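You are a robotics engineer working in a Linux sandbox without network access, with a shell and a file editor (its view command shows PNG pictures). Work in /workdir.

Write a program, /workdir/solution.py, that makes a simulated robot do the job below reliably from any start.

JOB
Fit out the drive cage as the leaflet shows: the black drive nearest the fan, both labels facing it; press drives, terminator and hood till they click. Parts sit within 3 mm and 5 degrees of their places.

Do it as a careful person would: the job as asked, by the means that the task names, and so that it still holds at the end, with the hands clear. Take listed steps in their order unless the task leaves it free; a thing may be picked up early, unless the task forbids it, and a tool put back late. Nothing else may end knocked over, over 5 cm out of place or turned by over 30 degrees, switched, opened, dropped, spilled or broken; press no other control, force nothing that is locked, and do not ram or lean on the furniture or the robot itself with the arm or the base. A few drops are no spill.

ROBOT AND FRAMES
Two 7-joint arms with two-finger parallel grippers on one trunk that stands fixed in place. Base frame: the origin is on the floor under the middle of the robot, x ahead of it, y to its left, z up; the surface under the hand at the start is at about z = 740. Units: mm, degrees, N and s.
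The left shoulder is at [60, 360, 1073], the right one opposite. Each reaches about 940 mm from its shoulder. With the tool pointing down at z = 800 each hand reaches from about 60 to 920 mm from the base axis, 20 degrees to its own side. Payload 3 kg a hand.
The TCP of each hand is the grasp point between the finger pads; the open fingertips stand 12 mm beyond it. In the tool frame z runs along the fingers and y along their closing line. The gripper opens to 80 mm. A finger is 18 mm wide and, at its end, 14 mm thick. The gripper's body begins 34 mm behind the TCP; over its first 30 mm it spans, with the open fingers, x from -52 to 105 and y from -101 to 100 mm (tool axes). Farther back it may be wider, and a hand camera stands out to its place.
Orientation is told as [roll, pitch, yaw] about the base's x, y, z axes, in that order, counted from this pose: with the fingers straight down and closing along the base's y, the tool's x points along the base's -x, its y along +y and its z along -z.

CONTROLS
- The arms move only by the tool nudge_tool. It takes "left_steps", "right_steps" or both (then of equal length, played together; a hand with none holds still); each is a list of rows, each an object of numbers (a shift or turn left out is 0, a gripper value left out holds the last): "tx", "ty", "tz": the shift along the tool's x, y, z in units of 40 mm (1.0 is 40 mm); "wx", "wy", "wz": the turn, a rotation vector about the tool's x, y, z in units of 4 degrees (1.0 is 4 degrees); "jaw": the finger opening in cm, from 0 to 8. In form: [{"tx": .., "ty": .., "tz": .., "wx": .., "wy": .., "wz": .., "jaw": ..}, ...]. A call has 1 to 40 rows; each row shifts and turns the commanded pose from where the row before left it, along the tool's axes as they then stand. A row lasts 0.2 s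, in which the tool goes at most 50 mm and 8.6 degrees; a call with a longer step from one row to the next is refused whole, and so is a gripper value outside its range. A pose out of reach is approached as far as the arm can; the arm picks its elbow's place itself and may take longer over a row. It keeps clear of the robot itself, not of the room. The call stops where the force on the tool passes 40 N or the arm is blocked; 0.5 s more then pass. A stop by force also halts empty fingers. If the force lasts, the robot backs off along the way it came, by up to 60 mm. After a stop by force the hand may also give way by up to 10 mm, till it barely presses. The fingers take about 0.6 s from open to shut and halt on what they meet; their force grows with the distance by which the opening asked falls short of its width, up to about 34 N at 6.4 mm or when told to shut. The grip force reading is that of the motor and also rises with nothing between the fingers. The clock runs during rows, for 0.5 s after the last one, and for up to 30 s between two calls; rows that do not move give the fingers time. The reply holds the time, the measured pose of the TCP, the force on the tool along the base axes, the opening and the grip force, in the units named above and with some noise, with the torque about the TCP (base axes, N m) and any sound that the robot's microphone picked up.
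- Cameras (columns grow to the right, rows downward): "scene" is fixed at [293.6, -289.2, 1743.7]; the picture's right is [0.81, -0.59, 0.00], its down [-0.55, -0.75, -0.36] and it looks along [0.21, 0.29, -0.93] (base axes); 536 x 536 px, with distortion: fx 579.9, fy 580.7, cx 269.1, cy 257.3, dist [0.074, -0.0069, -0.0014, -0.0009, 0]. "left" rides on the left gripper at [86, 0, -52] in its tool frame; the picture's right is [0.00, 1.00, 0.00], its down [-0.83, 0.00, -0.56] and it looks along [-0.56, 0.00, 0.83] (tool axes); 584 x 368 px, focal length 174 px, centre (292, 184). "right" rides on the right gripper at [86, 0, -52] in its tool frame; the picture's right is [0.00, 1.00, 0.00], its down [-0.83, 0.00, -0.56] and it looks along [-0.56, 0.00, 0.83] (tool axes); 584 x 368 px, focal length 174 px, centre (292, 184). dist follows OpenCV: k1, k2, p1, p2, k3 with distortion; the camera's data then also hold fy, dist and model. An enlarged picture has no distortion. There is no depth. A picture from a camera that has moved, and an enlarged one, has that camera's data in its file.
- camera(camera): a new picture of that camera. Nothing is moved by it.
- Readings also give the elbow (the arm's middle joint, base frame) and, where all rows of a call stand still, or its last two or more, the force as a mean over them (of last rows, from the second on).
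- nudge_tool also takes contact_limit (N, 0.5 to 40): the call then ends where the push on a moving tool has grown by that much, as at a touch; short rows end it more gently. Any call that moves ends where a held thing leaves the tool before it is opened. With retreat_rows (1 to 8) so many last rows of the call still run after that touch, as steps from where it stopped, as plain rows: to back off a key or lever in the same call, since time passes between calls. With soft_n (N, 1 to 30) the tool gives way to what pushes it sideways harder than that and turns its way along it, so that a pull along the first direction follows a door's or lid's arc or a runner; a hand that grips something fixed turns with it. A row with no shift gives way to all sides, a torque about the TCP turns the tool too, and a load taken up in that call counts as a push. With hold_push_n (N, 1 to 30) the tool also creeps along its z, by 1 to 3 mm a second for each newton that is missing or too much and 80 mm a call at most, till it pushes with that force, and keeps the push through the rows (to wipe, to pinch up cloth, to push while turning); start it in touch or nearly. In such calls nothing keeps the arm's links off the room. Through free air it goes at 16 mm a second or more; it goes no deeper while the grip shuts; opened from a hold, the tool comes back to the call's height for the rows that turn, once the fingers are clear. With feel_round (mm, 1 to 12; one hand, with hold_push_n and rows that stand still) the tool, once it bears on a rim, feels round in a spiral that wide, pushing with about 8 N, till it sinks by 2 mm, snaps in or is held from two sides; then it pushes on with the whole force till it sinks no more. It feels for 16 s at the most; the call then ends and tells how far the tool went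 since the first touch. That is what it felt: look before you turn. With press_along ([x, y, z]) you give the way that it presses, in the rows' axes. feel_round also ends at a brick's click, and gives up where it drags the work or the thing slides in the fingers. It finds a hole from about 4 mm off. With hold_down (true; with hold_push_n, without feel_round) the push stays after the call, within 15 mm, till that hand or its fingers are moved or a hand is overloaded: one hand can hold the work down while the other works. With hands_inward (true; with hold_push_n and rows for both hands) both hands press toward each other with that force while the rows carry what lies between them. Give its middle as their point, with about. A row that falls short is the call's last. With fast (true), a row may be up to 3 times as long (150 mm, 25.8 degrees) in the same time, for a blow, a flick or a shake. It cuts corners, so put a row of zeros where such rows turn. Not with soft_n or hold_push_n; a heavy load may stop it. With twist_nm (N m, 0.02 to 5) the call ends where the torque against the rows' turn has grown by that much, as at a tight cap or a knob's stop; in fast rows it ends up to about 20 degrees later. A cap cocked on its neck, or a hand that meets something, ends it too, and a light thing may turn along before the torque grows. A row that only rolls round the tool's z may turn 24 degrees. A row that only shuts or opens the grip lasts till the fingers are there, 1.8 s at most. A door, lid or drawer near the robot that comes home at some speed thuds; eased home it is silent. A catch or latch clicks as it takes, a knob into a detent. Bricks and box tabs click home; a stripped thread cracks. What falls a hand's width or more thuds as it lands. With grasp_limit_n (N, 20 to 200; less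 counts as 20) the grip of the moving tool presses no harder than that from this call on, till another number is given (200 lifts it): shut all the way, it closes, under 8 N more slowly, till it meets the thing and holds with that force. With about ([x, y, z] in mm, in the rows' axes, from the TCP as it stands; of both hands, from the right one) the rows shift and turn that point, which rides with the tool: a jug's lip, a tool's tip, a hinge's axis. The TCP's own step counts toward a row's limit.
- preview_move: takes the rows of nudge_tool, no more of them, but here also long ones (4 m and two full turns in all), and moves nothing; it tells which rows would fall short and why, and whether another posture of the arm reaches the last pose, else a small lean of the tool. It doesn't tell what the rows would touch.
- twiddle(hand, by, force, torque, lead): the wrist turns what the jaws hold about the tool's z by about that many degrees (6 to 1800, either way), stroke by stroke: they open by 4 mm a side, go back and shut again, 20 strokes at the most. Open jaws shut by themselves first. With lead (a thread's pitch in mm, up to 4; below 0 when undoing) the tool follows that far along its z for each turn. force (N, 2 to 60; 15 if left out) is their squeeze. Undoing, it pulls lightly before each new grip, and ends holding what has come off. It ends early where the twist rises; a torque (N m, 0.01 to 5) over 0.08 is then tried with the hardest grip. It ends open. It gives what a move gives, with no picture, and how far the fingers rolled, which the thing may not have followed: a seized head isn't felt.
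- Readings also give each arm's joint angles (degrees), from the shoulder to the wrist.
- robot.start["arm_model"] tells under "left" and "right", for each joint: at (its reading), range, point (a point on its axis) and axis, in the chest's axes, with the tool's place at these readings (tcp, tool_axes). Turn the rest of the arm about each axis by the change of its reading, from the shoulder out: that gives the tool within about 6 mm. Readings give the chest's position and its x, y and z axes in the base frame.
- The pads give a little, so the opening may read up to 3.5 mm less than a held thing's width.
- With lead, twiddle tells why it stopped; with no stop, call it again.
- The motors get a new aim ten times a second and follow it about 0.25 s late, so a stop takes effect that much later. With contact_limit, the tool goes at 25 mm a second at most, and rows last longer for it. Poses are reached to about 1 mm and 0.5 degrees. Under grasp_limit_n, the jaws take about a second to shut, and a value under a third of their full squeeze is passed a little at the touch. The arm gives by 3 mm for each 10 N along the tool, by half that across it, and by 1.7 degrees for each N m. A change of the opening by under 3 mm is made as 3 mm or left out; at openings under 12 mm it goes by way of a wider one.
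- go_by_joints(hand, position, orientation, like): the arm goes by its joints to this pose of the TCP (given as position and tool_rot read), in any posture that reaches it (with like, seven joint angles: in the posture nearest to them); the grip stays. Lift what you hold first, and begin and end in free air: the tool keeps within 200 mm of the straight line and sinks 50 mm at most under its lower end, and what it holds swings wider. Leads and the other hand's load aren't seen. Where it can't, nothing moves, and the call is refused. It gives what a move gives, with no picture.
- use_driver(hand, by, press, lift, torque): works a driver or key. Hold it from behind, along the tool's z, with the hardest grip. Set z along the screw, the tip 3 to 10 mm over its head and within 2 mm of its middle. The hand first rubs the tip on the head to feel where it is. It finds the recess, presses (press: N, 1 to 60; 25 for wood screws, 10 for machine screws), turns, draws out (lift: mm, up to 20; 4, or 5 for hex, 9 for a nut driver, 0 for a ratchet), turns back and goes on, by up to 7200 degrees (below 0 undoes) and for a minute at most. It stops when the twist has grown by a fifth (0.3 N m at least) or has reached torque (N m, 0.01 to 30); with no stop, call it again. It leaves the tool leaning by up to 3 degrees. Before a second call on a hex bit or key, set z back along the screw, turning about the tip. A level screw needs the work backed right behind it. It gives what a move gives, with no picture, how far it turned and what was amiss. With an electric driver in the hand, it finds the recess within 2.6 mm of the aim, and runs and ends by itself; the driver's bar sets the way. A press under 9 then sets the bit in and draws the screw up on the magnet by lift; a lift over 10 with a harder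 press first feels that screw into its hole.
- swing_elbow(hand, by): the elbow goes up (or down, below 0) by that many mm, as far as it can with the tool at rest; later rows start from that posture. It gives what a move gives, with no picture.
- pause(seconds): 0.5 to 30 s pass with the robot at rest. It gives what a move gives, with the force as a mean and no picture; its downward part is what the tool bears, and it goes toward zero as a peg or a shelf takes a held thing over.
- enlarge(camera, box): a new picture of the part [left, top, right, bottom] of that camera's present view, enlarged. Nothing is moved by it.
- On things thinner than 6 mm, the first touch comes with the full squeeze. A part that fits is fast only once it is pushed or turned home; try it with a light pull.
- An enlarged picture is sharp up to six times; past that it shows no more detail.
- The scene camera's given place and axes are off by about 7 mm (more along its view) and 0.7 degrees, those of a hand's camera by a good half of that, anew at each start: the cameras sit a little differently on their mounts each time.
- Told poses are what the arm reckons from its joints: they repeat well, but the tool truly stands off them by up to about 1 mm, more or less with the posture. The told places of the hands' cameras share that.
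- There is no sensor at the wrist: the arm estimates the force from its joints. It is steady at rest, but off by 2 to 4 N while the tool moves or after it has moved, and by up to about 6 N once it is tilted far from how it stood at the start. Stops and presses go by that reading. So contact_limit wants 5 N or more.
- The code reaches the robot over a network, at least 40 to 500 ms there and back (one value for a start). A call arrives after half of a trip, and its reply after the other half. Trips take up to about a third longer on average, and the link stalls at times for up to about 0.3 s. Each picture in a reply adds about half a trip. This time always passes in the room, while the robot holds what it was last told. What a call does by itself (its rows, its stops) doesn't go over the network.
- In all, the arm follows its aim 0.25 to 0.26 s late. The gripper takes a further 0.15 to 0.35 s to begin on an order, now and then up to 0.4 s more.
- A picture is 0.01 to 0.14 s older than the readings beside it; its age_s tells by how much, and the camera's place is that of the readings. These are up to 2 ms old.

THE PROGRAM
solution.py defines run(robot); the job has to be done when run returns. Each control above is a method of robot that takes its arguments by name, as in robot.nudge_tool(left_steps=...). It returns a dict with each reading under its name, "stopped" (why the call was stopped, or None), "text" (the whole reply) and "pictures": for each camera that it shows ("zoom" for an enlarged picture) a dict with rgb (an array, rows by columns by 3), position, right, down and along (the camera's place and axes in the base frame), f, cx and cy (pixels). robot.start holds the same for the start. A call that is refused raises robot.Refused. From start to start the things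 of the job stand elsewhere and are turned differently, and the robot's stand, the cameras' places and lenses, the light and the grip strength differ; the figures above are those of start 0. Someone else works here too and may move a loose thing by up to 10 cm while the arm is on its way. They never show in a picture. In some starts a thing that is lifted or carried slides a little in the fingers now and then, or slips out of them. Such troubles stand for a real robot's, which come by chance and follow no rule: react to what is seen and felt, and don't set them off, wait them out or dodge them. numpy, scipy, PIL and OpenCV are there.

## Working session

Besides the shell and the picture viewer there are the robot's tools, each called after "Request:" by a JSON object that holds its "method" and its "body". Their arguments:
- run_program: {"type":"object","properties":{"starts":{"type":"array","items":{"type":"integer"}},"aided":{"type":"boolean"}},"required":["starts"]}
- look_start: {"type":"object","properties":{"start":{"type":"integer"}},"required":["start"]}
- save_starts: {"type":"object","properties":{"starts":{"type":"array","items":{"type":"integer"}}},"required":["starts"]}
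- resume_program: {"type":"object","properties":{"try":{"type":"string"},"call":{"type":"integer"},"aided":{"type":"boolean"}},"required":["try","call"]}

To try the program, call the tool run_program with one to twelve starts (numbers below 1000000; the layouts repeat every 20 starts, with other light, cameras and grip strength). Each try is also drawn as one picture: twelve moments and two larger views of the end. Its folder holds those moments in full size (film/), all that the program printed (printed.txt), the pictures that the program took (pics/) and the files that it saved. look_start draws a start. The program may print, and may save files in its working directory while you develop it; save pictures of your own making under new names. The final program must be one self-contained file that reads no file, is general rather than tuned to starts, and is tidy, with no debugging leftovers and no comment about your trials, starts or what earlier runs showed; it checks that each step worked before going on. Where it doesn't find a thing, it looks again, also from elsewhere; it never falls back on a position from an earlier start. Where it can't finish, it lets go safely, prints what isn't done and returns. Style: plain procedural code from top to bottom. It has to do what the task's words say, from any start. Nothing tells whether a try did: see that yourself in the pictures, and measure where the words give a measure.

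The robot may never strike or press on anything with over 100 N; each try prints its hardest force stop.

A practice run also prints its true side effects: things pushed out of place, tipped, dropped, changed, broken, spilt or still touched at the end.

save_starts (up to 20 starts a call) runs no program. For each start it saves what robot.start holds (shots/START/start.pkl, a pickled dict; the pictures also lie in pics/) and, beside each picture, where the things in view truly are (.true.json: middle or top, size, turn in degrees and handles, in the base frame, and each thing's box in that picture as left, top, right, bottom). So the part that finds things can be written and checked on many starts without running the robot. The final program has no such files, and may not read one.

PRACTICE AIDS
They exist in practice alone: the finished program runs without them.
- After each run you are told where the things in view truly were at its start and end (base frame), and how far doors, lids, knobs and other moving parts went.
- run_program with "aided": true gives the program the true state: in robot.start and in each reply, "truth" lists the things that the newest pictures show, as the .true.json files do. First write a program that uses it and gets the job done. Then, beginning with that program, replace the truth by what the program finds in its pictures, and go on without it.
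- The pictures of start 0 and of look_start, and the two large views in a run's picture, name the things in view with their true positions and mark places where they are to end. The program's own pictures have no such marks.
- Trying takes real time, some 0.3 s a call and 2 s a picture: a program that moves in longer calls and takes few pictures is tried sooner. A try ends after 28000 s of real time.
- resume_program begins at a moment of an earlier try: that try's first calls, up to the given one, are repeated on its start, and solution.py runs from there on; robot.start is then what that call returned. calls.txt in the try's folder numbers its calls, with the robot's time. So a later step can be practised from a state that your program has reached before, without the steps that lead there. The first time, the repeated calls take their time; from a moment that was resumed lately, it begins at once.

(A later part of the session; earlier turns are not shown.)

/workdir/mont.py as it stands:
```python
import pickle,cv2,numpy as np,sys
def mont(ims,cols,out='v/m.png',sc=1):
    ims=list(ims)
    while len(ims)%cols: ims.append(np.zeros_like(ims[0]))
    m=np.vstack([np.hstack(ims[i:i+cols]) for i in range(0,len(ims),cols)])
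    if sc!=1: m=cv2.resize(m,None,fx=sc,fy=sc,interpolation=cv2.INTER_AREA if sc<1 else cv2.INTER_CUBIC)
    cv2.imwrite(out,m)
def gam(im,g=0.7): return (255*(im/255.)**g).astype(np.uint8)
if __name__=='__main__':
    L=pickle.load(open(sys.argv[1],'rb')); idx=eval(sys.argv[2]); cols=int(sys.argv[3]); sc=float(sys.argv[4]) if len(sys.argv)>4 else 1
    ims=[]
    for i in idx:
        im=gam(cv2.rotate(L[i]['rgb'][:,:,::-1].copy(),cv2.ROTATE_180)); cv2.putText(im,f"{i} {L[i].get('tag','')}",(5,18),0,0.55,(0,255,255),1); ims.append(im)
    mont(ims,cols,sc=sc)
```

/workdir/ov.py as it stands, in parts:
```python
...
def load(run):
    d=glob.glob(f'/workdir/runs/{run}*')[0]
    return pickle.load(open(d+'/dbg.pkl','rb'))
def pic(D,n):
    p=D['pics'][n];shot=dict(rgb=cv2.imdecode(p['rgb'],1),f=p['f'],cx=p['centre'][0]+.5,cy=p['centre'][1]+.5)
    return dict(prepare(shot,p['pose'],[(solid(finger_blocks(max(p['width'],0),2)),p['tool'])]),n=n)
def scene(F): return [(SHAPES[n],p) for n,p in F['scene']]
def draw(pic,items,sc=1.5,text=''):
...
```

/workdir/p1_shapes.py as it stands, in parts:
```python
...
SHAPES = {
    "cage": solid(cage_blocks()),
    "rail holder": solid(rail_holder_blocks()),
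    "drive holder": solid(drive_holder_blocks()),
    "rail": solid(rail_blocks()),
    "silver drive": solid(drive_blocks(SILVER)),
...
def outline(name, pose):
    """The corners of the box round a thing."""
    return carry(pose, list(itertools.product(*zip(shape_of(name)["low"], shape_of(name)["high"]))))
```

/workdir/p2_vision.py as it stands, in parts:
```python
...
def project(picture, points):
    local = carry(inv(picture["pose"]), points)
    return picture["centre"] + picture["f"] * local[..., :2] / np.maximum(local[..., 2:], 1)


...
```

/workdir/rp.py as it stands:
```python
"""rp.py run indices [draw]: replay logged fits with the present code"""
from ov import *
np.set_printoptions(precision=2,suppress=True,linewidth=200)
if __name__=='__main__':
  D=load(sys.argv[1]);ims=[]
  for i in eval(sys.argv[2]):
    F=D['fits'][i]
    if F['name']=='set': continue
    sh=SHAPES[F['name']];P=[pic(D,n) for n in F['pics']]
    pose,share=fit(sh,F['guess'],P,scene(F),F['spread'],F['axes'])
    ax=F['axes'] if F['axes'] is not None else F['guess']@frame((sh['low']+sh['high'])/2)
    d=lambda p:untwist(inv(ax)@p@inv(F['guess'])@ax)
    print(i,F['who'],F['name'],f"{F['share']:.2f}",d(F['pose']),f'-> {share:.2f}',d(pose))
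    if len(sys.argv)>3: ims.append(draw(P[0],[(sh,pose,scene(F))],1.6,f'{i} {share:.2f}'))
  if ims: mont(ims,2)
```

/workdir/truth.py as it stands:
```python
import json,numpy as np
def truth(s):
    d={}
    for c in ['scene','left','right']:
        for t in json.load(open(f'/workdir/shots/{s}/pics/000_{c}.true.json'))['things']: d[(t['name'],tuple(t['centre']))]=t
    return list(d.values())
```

View /workdir/start0/pics/000_scene.png

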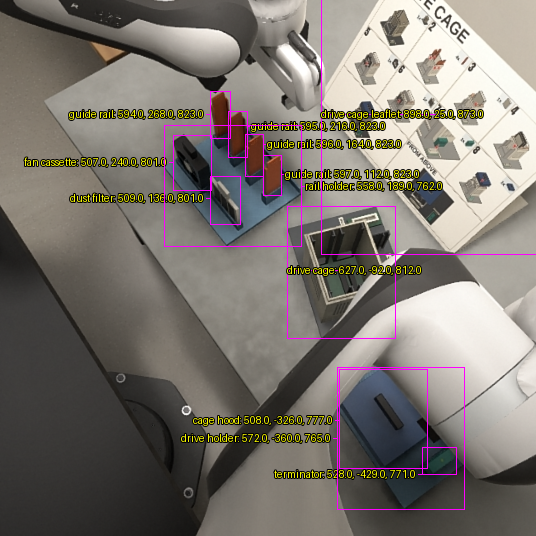

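```bash
cd /workdir && sed -n '61,$p' runs/009*/log.txt | sed "s/{'head pan, tilt': \[[^]]*\]}//; s/'head pan, tilt': \[[^]]*\],* *//" | grep -v "nudge .* {} F.*[0-9] *$" | cut -c1-215 | sed -n '1,40p;95,175p'
```

```text
[ 44    69] pick rail 1
[ 46    73]   fit#26 pick rail pic23 f=543 share=0.73 d= [-1.    0.75  1.88  2.2   0.59 -1.19]
[ 48    76]   nudge left 6 {'contact_limit': 8} F [1.3, 1.1, 0.6] M [-0.14, 0.29, 0.02] w 15.7 z 892.1  
[ 55    84]   pick -> ('left', 'w', 3.2, 'F', [0.9, 1.5, 0.6], array([ -2.  ,   0.43, 139.79,   0.  ,   0.08,  90.  ]), [8.1, 2.0, 2.4, 137.7, -0.2, 41.6, 8.7])
[ 57    88]   fit#27 measure rail pic24 f=301 share=0.68 d= [-1.38  0.07  1.33  0.06 -1.3  -0.05]
[ 57    88]   fit#28 measure cage pic24 f=301 share=0.75 d= [ 0.08  0.16  0.31 -0.03 -0.02  0.02]
[ 59    92]   nudge left 8 {'contact_limit': 8} F [0.0, -0.2, 0.4] M [0.09, 0.09, 0.04] w 3.2 z 1034.0  
[ 61    92]   fit#29 measure rail pic25 f=313 share=0.66 d= [ 0.04 -0.23  0.11  0.05  0.09  0.15]
[ 61    92]   fit#30 measure cage pic25 f=313 share=0.69 d= [-0.   -0.1  -1.14 -0.16 -0.23  0.07]
[ 67    97]   fit#31 measure rail pic26 f=314 share=0.63 d= [ 0.5   0.55 -0.69 -0.15 -0.19 -0.4 ]
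[ 67    97]   fit#32 measure cage pic26 f=314 share=0.72 d= [-0.61  0.44 -0.52 -0.11 -0.24 -0.01]
[ 71   100]   align -> ('part-seat', array([ -0.21,  -0.39, 131.85,   0.09,   0.09,   0.44]), 'F', [0.2, 1.2, -0.2], [21.1, 14.2, 15.4, 106.2, -3.3, 61.3, 29.5])
[ 71   100]   height_left -> [ -0.21  -0.39 131.85   0.09   0.09   0.44]
[ 72   107]   nudge left 31 {'contact_limit': 7} F [0.9, 0.6, 3.2] M [-0.06, 0.22, 0.0] w 3.2 z 902.3 stopped in row 31 (left hand): the force on the tool changed by as much as was asked; the commanded pose now l {'
[ 72   107]   height_left -> [-0.18  0.05  2.85  0.09  0.09  0.44]
[ 74   112]   fit#33 measure rail pic27 f=312 share=0.65 d= [ 0.15 -0.53  0.25 -0.12  2.12  0.26]
[ 74   112]   fit#34 measure cage pic27 f=312 share=0.72 d= [ 0.07  0.37 -0.05 -0.08 -0.3  -0.05]
[ 76   114]   fit#35 measure rail pic28 f=305 share=0.63 d= [-0.6   0.2  -0.11  0.14 -2.09  0.  ]
[ 76   114]   fit#36 measure cage pic28 f=305 share=0.72 d= [-0.38  0.07  0.36 -0.07 -0.22 -0.  ]
[ 82   118]   fit#37 measure rail pic29 f=312 share=0.67 d= [ 0.48 -0.28  0.47 -0.13  2.29  0.26]
[ 82   118]   fit#38 measure cage pic29 f=312 share=0.72 d= [-0.24 -0.19 -0.15 -0.09 -0.26  0.02]
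[ 85   121]   fit#39 measure rail pic30 f=306 share=0.63 d= [-0.5   0.1  -0.32  0.08 -2.17 -0.32]
[ 85   121]   fit#40 measure cage pic30 f=306 share=0.71 d= [-0.61  0.33 -0.02 -0.07 -0.28 -0.06]
[ 87   123]   align -> ('part-seat', array([  0.09,  -0.07, 132.58,   0.29,   0.05,   0.34]), 'F', [1.2, 1.0, -0.1], [21.2, 13.8, 15.2, 106.7, -3.2, 60.8, 29.5])
[ 87   123]   height_left -> [  0.09  -0.07 132.58   0.29   0.05   0.34]
[ 88   130]   nudge left 31 {'contact_limit': 7} F [1.9, 0.6, 1.3] M [-0.17, 0.17, 0.08] w 3.2 z 902.3 stopped in row 31 (left hand): the force on the tool changed by as much as was asked; the commanded pose now l {
[ 88   130]   height_left -> [0.23 0.05 3.08 0.19 0.05 0.34]
[ 90   135]   fit#41 measure rail pic31 f=315 share=0.67 d= [-0.14 -0.1   0.19  0.23 -0.05  0.12]
[ 90   135]   fit#42 measure cage pic31 f=315 share=0.71 d= [ 0.03  0.25  0.17 -0.08 -0.32 -0.  ]
[ 95   139]   align -> ('part-seat', array([ -0.29,   0.17, 132.03,  -0.16,  -0.15,  -0.27]), 'F', [0.1, -0.8, -0.9], [21.2, 14.3, 15.1, 106.1, -3.1, 61.4, 28.8])
[ 95   139]   height_left -> [  0.51   0.17 132.03  -0.16  -0.15  -0.27]
[ 96   146]   nudge left 31 {'contact_limit': 7} F [3.3, 0.8, 2.1] M [-0.17, 0.48, 0.07] w 3.2 z 902.1 stopped in row 31 (left hand): the force on the tool changed by as much as was asked; the commanded pose now l {
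[ 96   146]   height_left -> [ 0.41 -0.13  2.73 -0.06 -0.15 -0.27]
[ 98   150]   fit#43 measure rail pic32 f=313 share=0.68 d= [ 0.83  0.37 -0.07 -0.32  2.08 -0.09]
[ 98   150]   fit#44 measure cage pic32 f=313 share=0.72 d= [-0.71 -0.15  0.4  -0.06 -0.25  0.02]
[104   156]   fit#45 measure rail pic33 f=306 share=0.70 d= [-1.5   0.11  0.22  0.09 -1.89 -0.04]
[104   156]   fit#46 measure cage pic33 f=306 share=0.72 d= [-0.47  0.51 -0.18 -0.03 -0.27 -0.07]
[110   160]   fit#47 measure rail pic34 f=312 share=0.71 d= [ 0.65 -0.29  0.13  0.16 -0.03  0.29]
[110   160]   fit#48 measure cage pic34 f=312 share=0.71 d= [-0.04 -0.26  0.19 -0.02 -0.26 -0.03]
[112   162]   align -> ('part-seat', array([ -0.2 ,   0.05, 131.71,   0.04,  -0.24,  -0.36]), 'F', [0.8, 0.8, -0.8], [21.3, 13.8, 14.9, 106.7, -3.0, 60.8, 28.8])
[203   296]   fit#72 measure rail pic50 f=311 share=0.59 d= [-0.03 -0.04  0.14 -0.12 -0.02 -0.03]
[203   296]   fit#73 measure cage pic50 f=311 share=0.64 d= [-0.05 -0.46 -0.13  0.05 -0.16 -0.03]
[206   299]   align -> ('part-seat', array([ -0.21,  -0.12, 131.87,  -0.4 ,   0.14,   0.41]), 'F', [1.3, -2.0, -1.6], [12.0, 35.5, 39.6, 82.3, -24.8, 68.9, -133.4])
[206   299]   height_left -> [ -0.21  -0.12 131.87  -0.4    0.14   0.41]
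[207   306]   nudge left 31 {'contact_limit': 7} F [-2.2, -1.4, 0.3] M [0.06, -0.06, -0.02] w 3.2 z 900.9 stopped in row 31 (left hand): the force on the tool changed by as much as was asked; the commanded pose now 
[207   306]   height_left -> [ 0.02 -0.75  0.76 -0.2   0.14  0.41]
[211   310]   fit#74 check cage pic51 f=795 share=0.62 d= [-0.5   0.01  0.23  0.05 -0.06 -0.02]
[211   310]   fit#75 check rail pic51 f=795 share=0.72 d= [-0.64 -1.57  0.97 -0.8   0.11 -0.01]
[211   310]   check -> (array([-0.77, -2.59,  0.98, -0.8 ,  0.11, -0.01]), np.float64(0.7152538769738095))
[211   310] install =========== silver drive
[211   310] pick silver drive
[214   322]   fit#76 pick silver drive pic52 f=383 share=0.81 d= [ 0.19 -1.49  0.7  -1.12  0.    0.12]
[220   328]   nudge right 6 {'contact_limit': 8} F [0.9, 0.6, 1.1] M [-0.07, 0.05, 0.03] w 37.6 z 898.1  
[227   336]   pick -> ('right', 'w', 25.9, 'F', [1.3, -1.1, -5.3], array([  0.02,  -0.  , 139.98,   0.  ,  -0.07, 180.  ]), [19.5, 12.0, -17.7, 124.1, 5.1, 44.4, -88.3])
[229   340]   fit#77 measure silver drive pic53 f=253 share=0.72 d= [-0.13 -1.52  0.31 -0.44 -0.07 -0.07]
[229   340]   fit#78 measure cage pic53 f=253 share=0.61 d= [ 0.89  2.54 -0.79  0.03  0.1   0.  ]
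[231   343]   nudge right 5 {'contact_limit': 8} F [1.1, -0.9, -4.8] M [0.22, -0.07, 0.19] w 25.9 z 1052.4  
[236   346]   fit#79 measure silver drive pic54 f=254 share=0.70 d= [ 0.3   0.3  -0.14  0.1   0.    0.04]
[236   346]   fit#80 measure cage pic54 f=254 share=0.60 d= [ 0.47 -0.02 -0.51 -0.04  0.03  0.09]
[240   350]   align -> ('part-seat', array([  0.52,  -0.23, 151.66,   0.1 ,  -0.23,   0.15]), 'F', [1.4, -0.4, -5.1], [36.8, 13.3, -8.1, 104.2, 1.6, 62.4, -53.8])
[240   350]   height_left -> [  0.52  -0.23 151.66   0.1   -0.23   0.15]
[241   358]   nudge right 35 {'contact_limit': 7} F [-1.3, -1.5, -5.9] M [0.27, 0.14, -0.09] w 25.9 z 903.2 stopped in row 35 (right hand): the force on the tool changed by as much as was asked; the commanded pose n
[241   358]   height_left -> [-0.25 -0.58  3.65 -0.2  -0.23  0.15]
[241   358]   height_left -> [-0.25 -0.58  3.65 -0.2  -0.23  0.15]
[242   360]   nudge right 9 {'contact_limit': 30} F [-5.5, -1.0, -3.0] M [-0.27, -0.47, -0.31] w 25.9 z 899.9 stopped in row 9 (right hand): the force on the tool changed by as much as was asked; the commanded pose 
[246   365]   fit#81 check cage pic55 f=288 share=0.55 d= [-0.19 -0.21 -0.86  0.08 -0.05  0.03]
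[246   365]   fit#82 check silver drive pic55 f=288 share=0.91 d= [ 2.07 -0.02  1.95 -0.01 -0.7  -0.05]
[246   365]   check -> (array([ 2.93, -0.03,  1.96, -0.01, -0.7 , -0.05]), np.float64(0.9141430992177352))
[246   365] install =========== black drive
[246   365] pick black drive
[248   368]   fit#83 pick black drive pic56 f=382 share=0.64 d= [-3.84 -1.77 -0.24 -1.19  1.84 -0.25]
[250   369]   fit#84 pick black drive pic57 f=380 share=0.68 d= [ 3.12  1.18  0.01  1.13 -1.64  0.12]
[255   375]   nudge right 6 {'contact_limit': 8} F [-0.4, -0.2, 0.7] M [0.12, -0.03, 0.14] w 38.0 z 896.3  
[258   380]   pick -> ('right', 'w', 25.9, 'F', [0.1, 1.4, -5.3], array([ -0.02,   0.  , 139.76,   0.  ,  -0.3 , 180.  ]), [16.5, 2.8, -13.8, 136.6, 1.5, 40.3, -85.4])
[260   384]   fit#85 measure black drive pic58 f=251 share=0.68 d= [ 0.11 -1.31 -0.84 -0.16  0.22 -0.1 ]
[260   384]   fit#86 measure cage pic58 f=251 share=0.62 d= [-0.    0.14 -0.05 -0.02  0.02 -0.05]
[262   387]   nudge right 6 {'contact_limit': 8} F [0.1, -0.8, -4.1] M [0.28, 0.02, 0.07] w 25.9 z 1049.2  
[264   387]   fit#87 measure black drive pic59 f=250 share=0.64 d= [-0.33 -0.07  0.39 -0.05  0.03 -0.02]
[264   387]   fit#88 measure cage pic59 f=250 share=0.61 d= [-0.3   0.06  0.38  0.08  0.09 -0.02]
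[264   387]   align -> ('part-seat', array([ -0.17,  -0.01, 151.64,   0.21,  -0.14,   0.16]), 'F', [0.9, -1.7, -5.0], [28.7, 6.4, 3.7, 113.9, -0.4, 59.0, -49.2])
[264   387]   height_left -> [ -0.17  -0.01 151.64   0.21  -0.14   0.16]
[265   396]   nudge right 35 {'contact_limit': 7} F [0.8, -1.2, -5.3] M [0.16, 0.08, -0.01] w 25.9 z 902.8 stopped in row 35 (right hand): the force on the tool changed by as much as was asked; the commanded pose no
[265   396]   height_left -> [-1.07  0.39  4.54  0.11 -0.14  0.06]
[265   396]   height_left -> [-1.07  0.39  4.54  0.11 -0.14  0.06]
[266   398]   nudge right 10 {'contact_limit': 30} F [-4.3, -3.0, -1.4] M [0.2, 0.18, -0.07] w 25.9 z 897.6 stopped in row 8 (right hand): the force on the tool passed its limit at 40 N (the readings are from after 
[267   399]   nudge right 1 {} F [0.1, -1.3, 0.9] M [0.28, -0.11, -0.05] w 38.0 z 897.8  {'stops so far': '1, the hardest at 40 N'}
[268   400]   nudge right 2 {} F [-0.1, -1.0, 0.6] M [0.24, -0.13, -0.06] w 38.0 z 897.6  {'stops so far': '1, the hardest at 40 N'}
[269   402]   nudge right 7 {} F [0.9, 0.4, -0.7] M [0.12, 0.06, 0.08] w 38.0 z 943.6  {'stops so far': '1, the hardest at 40 N'}
[270   402]   fit#89 check cage pic60 f=284 share=0.65 d= [ 0.2  -0.47 -0.33  0.11 -0.01 -0.01]
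[270   402]   fit#90 check black drive pic60 f=284 share=0.77 d= [-0.09 -0.17  0.81 -0.14  0.09  0.2 ]
[270   402]   check -> (array([-0.2 , -0.34,  0.81, -0.14,  0.09,  0.2 ]), np.float64(0.7704832909276621))
[270   402] install =========== fan
[270   402] pick fan
[271   407]   nudge right 17 {} F [1.1, -0.7, -1.4] M [0.13, 0.08, 0.11] w 38.0 z 1152.1  {'stops so far': '1, the hardest at 40 N'}
[272   411]   nudge left 16 {} F [0.2, 0.3, 1.9] M [0.02, 0.09, 0.12] w 41.2 z 890.4  {'stops so far': '1, the hardest at 40 N'}
[273   411]   fit#91 pick fan pic61 f=645 share=0.74 d= [-0.26  0.11  0.45  0.51  0.09  0.01]
[274   412]   nudge left 3 {} F [0.7, 0.0, 0.9] M [-0.06, 0.09, 0.02] w 41.2 z 869.7  {'stops so far': '1, the hardest at 40 N'}
[275   413]   nudge left 1 {} F [-0.2, 0.3, 0.8] M [-0.08, 0.0, 0.04] w 41.2 z 870.1  {'stops so far': '1, the hardest at 40 N'}
[276   415]   nudge left 6 {'contact_limit': 8} F [0.6, 0.0, 2.1] M [-0.08, 0.14, 0.06] w 41.2 z 846.4  {'stops so far': '1, the hardest at 40 N'}
[277   416]   nudge left 1 {} F [0.7, 0.1, 2.0] M [-0.08, 0.17, 0.06] w 41.2 z 846.2  {'stops so far': '1, the hardest at 40 N'}
[278   416]   nudge left 1 {} F [0.6, 0.3, 1.7] M [-0.02, 0.1, 0.07] w 41.2 z 844.9  {'stops so far': '1, the hardest at 40 N'}
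[279   417]   nudge left 1 {} F [-0.1, -0.3, 0.9] M [0.03, 0.04, 0.08] w 41.2 z 846.3  {'stops so far': '1, the hardest at 40 N'}
[280   418]   nudge left 1 {} F [0.0, -0.3, 1.0] M [0.03, 0.04, 0.08] w 41.2 z 846.3  {'stops so far': '1, the hardest at 40 N'}
[281   419]   nudge left 1 {} F [-0.3, 0.1, 1.1] M [0.01, -0.01, 0.02] w 29.7 z 846.1  {'stops so far': '1, the hardest at 40 N'}
[282   420]   nudge left 2 {} F [-0.4, 0.1, 1.1] M [0.03, -0.01, 0.02] w 29.7 z 846.1  {'stops so far': '1, the hardest at 40 N'}
[283   422]   nudge left 7 {} F [0.1, -0.2, -0.9] M [0.15, -0.02, 0.07] w 29.7 z 890.3  {'stops so far': '1, the hardest at 40 N'}
[283   422]   pick -> ('left', 'w', 29.7, 'F', [0.1, -0.2, -0.9], array([ 0.  ,  0.45, 95.37,  0.  ,  0.24, 90.  ]), [-25.6, -4.9, 42.9, 154.4, 6.3, 29.9, 9.3])
[284   426]   nudge left 17 {} F [-0.2, -0.5, -0.5] M [0.0, -0.03, 0.08] w 29.7 z 1020.3  {'stops so far': '1, the hardest at 40 N'}
[285   426]   fit#92 measure fan pic62 f=319 share=0.77 d= [-0.74  0.1  -0.47  0.45  0.7  -0.11]
[285   426]   fit#93 measure cage pic62 f=319 share=0.70 d= [-0.78 -1.97  1.7   0.02 -0.07  0.06]
[286   428]   nudge left 1 {} F [0.2, -0.4, -0.2] M [0.01, 0.02, 0.03] w 29.7 z 1018.1  {'stops so far': '1, the hardest at 40 N'}
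[287   430]   nudge left 8 {'contact_limit': 8} F [1.2, 1.8, 1.6] M [-0.24, 0.12, 0.09] w 29.7 z 985.3  {'stops so far': '1, the hardest at 40 N'}
[288   431]   nudge left 1 {} F [1.3, 0.9, -0.9] M [-0.21, 0.21, 0.07] w 29.7 z 987.6  {'stops so far': '1, the hardest at 40 N'}
[289   432]   nudge left 1 {} F [1.3, 1.0, -0.9] M [-0.21, 0.21, 0.07] w 29.7 z 987.4  {'stops so far': '1, the hardest at 40 N'}
[290   432]   fit#94 measure fan pic63 f=324 share=0.66 d= [ 0.47 -0.27 -0.12 -0.04 -1.05 -0.01]
[290   432]   fit#95 measure cage pic63 f=324 share=0.67 d= [ 0.16 -0.45  0.67  0.06 -0.   -0.06]
[291   433]   nudge left 1 {} F [2.3, 0.0, -0.5] M [-0.1, 0.11, 0.0] w 29.7 z 986.2  {'stops so far': '1, the hardest at 40 N'}
[292   434]   nudge left 1 {} F [2.3, 0.8, -1.0] M [-0.16, 0.19, -0.01] w 29.7 z 988.1  {'stops so far': '1, the hardest at 40 N'}
[293   434]   nudge left 1 {} F [2.2, 0.9, -0.8] M [-0.12, 0.16, 0.05] w 29.7 z 987.6  {'stops so far': '1, the hardest at 40 N'}
[294   435]   nudge left 1 {} F [2.0, 0.9, -0.7] M [-0.1, 0.14, 0.06] w 29.7 z 987.6  {'stops so far': '1, the hardest at 40 N'}
[295   436]   nudge left 1 {} F [1.7, 0.3, -0.7] M [-0.15, 0.19, 0.01] w 29.7 z 988.5  {'stops so far': '1, the hardest at 40 N'}
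```

```bash
cd /workdir && python3 rp.py 009 '[27,29,31,33,35,37,39,41,43,45,47]'; grep -n "heard" runs/009*/log.txt | cut -c1-50,150-400 | head; sed -n 70,75p runs/009*/calls.txt | cut -c1-600; python3 - <<'E'
from truth import *
import numpy as np
for s in range(20):
    T=truth(s)
    if s==0: print(T)
    break
E
```

```text
27 measure rail 0.68 [-1.38  0.07  1.33  0.06 -1.3  -0.05] -> 0.71 [-0.61  0.2   0.51  0.08 -1.53 -0.37]
29 measure rail 0.66 [ 0.04 -0.23  0.11  0.05  0.09  0.15] -> 0.65 [ 0.25 -0.23 -0.12  0.02 -0.02  0.14]
31 measure rail 0.63 [ 0.5   0.55 -0.69 -0.15 -0.19 -0.4 ] -> 0.68 [ 0.2   0.49 -0.48 -0.13 -0.19 -0.2 ]
33 measure rail 0.65 [ 0.15 -0.53  0.25 -0.12  2.12  0.26] -> 0.63 [ 0.11 -0.47  0.03  0.01  0.04 -0.03]
35 measure rail 0.63 [-0.6   0.2  -0.11  0.14 -2.09  0.  ] -> 0.64 [-0.51  0.21 -0.31  0.13 -2.16 -0.04]
37 measure rail 0.67 [ 0.48 -0.28  0.47 -0.13  2.29  0.26] -> 0.65 [ 0.7  -0.21 -0.01 -0.07  0.03 -0.1 ]
39 measure rail 0.63 [-0.5   0.1  -0.32  0.08 -2.17 -0.32] -> 0.64 [-0.46  0.06 -0.35  0.07 -2.24 -0.11]
41 measure rail 0.67 [-0.14 -0.1   0.19  0.23 -0.05  0.12] -> 0.64 [ 0.01 -0.05 -0.07  0.19 -0.11 -0.08]
43 measure rail 0.68 [ 0.83  0.37 -0.07 -0.32  2.08 -0.09] -> 0.63 [ 0.72  0.33 -0.16 -0.29  1.29  0.06]
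45 measure rail 0.70 [-1.5   0.11  0.22  0.09 -1.89 -0.04] -> 0.72 [-0.99  0.15 -0.33  0.07 -2.06 -0.15]
47 measure rail 0.71 [ 0.65 -0.29  0.13  0.16 -0.03  0.29] -> 0.69 [ 0.95 -0.27 -0.13  0.12 -0.16  0.16]
326:[242   360]   nudge right 9 {'contact_limit': force on the tool changed by as much as was asked; the commanded pose now l {'head pan, tilt': [-5.9, 41.5], 'heard': 'snap', 'stopped in row 9 (right hand)': "the force on the tool changed by as much as was asked; the commanded pose now lies on the r
361:[266   398]   nudge right 10 {'contact_limit':rce on the tool passed its limit at 40 N (the readings are from after the {'head pan, tilt': [-5.9, 41.5], 'heard': 'snap', 'stops so far': '1, the hardest at 40 N', 'stopped in row 8 (right hand)': 'the force on the tool passed its limit at 40 N (the
70 99.7 s nudge_tool
71 100.5 s nudge_tool
72 107.4 s nudge_tool
73 111.9 s nudge_tool
74 112.0 s enlarge
75 113.5 s nudge_tool
[{'name': 'drive cage', 'centre': [627.0, -92.0, 812.0], 'size': [220.0, 178.0, 145.0], 'yaw': 69.0, 'tilt': 0, 'foot_top_z': [740.0, 885.0], 'box': [336, 94, 476, 191]}, {'name': 'guide rail', 'centre': [594.0, 268.0, 823.0], 'size': [8.0, 33.0, 146.0], 'yaw': 91.0, 'tilt': 0, 'foot_top_z': [750.0, 896.0], 'box': [559, 131, 584, 143]}, {'name': 'guide rail', 'centre': [595.0, 216.0, 823.0], 'size': [8.0, 33.0, 146.0], 'yaw': 91.0, 'tilt': 0, 'foot_top_z': [750.0, 896.0], 'box': [536, 132, 584, 165]}, {'name': 'guide rail', 'centre': [596.0, 164.0, 823.0], 'size': [8.0, 33.0, 146.0], 'yaw': -89.0, 'tilt': 0, 'foot_top_z': [750.0, 896.0], 'box': [513, 132, 584, 168]}, {'name': 'guide rail', 'centre': [597.0, 112.0, 823.0], 'size': [8.0, 33.0, 146.0], 'yaw': -89.0, 'tilt': 0, 'foot_top_z': [750.0, 896.0], 'box': [484, 133, 555, 169]}, {'name': 'fan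 cassette', 'centre': [507.0, 240.0, 801.0], 'size': [80.0, 25.0, 102.0], 'yaw': -89.0, 'tilt': 0, 'foot_top_z': [750.0, 852.0], 'box': [550, 88, 584, 108]}, {'name': 'dust filter', 'centre': [509.0, 136.0, 801.0], 'size': [80.0, 6.0, 102.0], 'yaw': -89.0, 'tilt': 0, 'foot_top_z': [750.0, 852.0], 'box': [503, 95, 584, 106]}, {'name': 'silver disk drive', 'centre': [657.0, -335.0, 828.0], 'size': [102.0, 26.0, 154.0], 'yaw': -93.0, 'tilt': 0, 'foot_top_z': [751.0, 905.0], 'box': [272, 172, 326, 200]}, {'name': 'black disk drive', 'centre': [598.0, -331.0, 828.0], 'size': [102.0, 26.0, 154.0], 'yaw': -93.0, 'tilt': 0, 'foot_top_z': [751.0, 905.0], 'box': [272, 135, 332, 174]}, {'name': 'terminator', 'centre': [528.0, -429.0, 771.0], 'size': [16.0, 48.0, 39.0], 'yaw': -93.0, 'tilt': 0, 'foot_top_z': [752.0, 791.0], 'box': [247, 94, 258, 121]}, {'name': 'cage hood', 'centre': [508.0, -326.0, 777.0], 'size': [124.0, 107.0, 54.0], 'yaw': -93.0, 'tilt': 0, 'foot_top_z': [750.0, 804.0], 'box': [271, 63, 338, 126]}, {'name': 'rail holder', 'centre': [558.0, 189.0, 762.0], 'size': [210.0, 180.0, 44.0], 'yaw': -89.0, 'tilt': 0, 'foot_top_z': [740.0, 784.0], 'box': [462, 72, 584, 158]}, {'name': 'drive holder', 'centre': [572.0, -360.0, 765.0], 'size': [200.0, 250.0, 50.0], 'yaw': -93.0, 'tilt': 0, 'foot_top_z': [740.0, 790.0], 'box': [238, 58, 339, 174]}, {'name': 'drive cage leaflet', 'centre': [898.0, 25.0, 873.0], 'size': [420.0, 193.0, 265.0], 'yaw': -92.0, 'tilt': 0, 'foot_top_z': [740.0, 1005.0], 'box': [334, 197, 532, 317]}]
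```

```bash
cd /workdir && python3 - <<'E'
from ov import *
D=load('009');ims=[]
for i in (33,35):
    F=D['fits'][i];P=pic(D,F['pics'][0])
    pts=project(P,outline('rail',F['pose']));lo=(pts.min(0)-25).astype(int).clip(0);hi=(pts.max(0)+25).astype(int)
    for items in ([],[(SHAPES['rail'],F['pose'],scene(F))]):
        im=cv2.rotate(draw(P,items,3.5,''),cv2.ROTATE_180)[int(lo[1]*3.5):int(hi[1]*3.5),int(lo[0]*3.5):int(hi[0]*3.5)]
        ims.append(cv2.rotate(im,cv2.ROTATE_180))
mont(ims,4)
E
```

```text
Traceback (most recent call last):
  File "<stdin>", line 9, in <module>
  File "/workdir/mont.py", line 5, in mont
    m=np.vstack([np.hstack(ims[i:i+cols]) for i in range(0,len(ims),cols)])
                 ~~~~~~~~~^^^^^^^^^^^^^^^
ValueError: all the input array dimensions except for the concatenation axis must match exactly, but along dimension 0, the array at index 0 has size 1113 and the array at index 2 has size 1054
```

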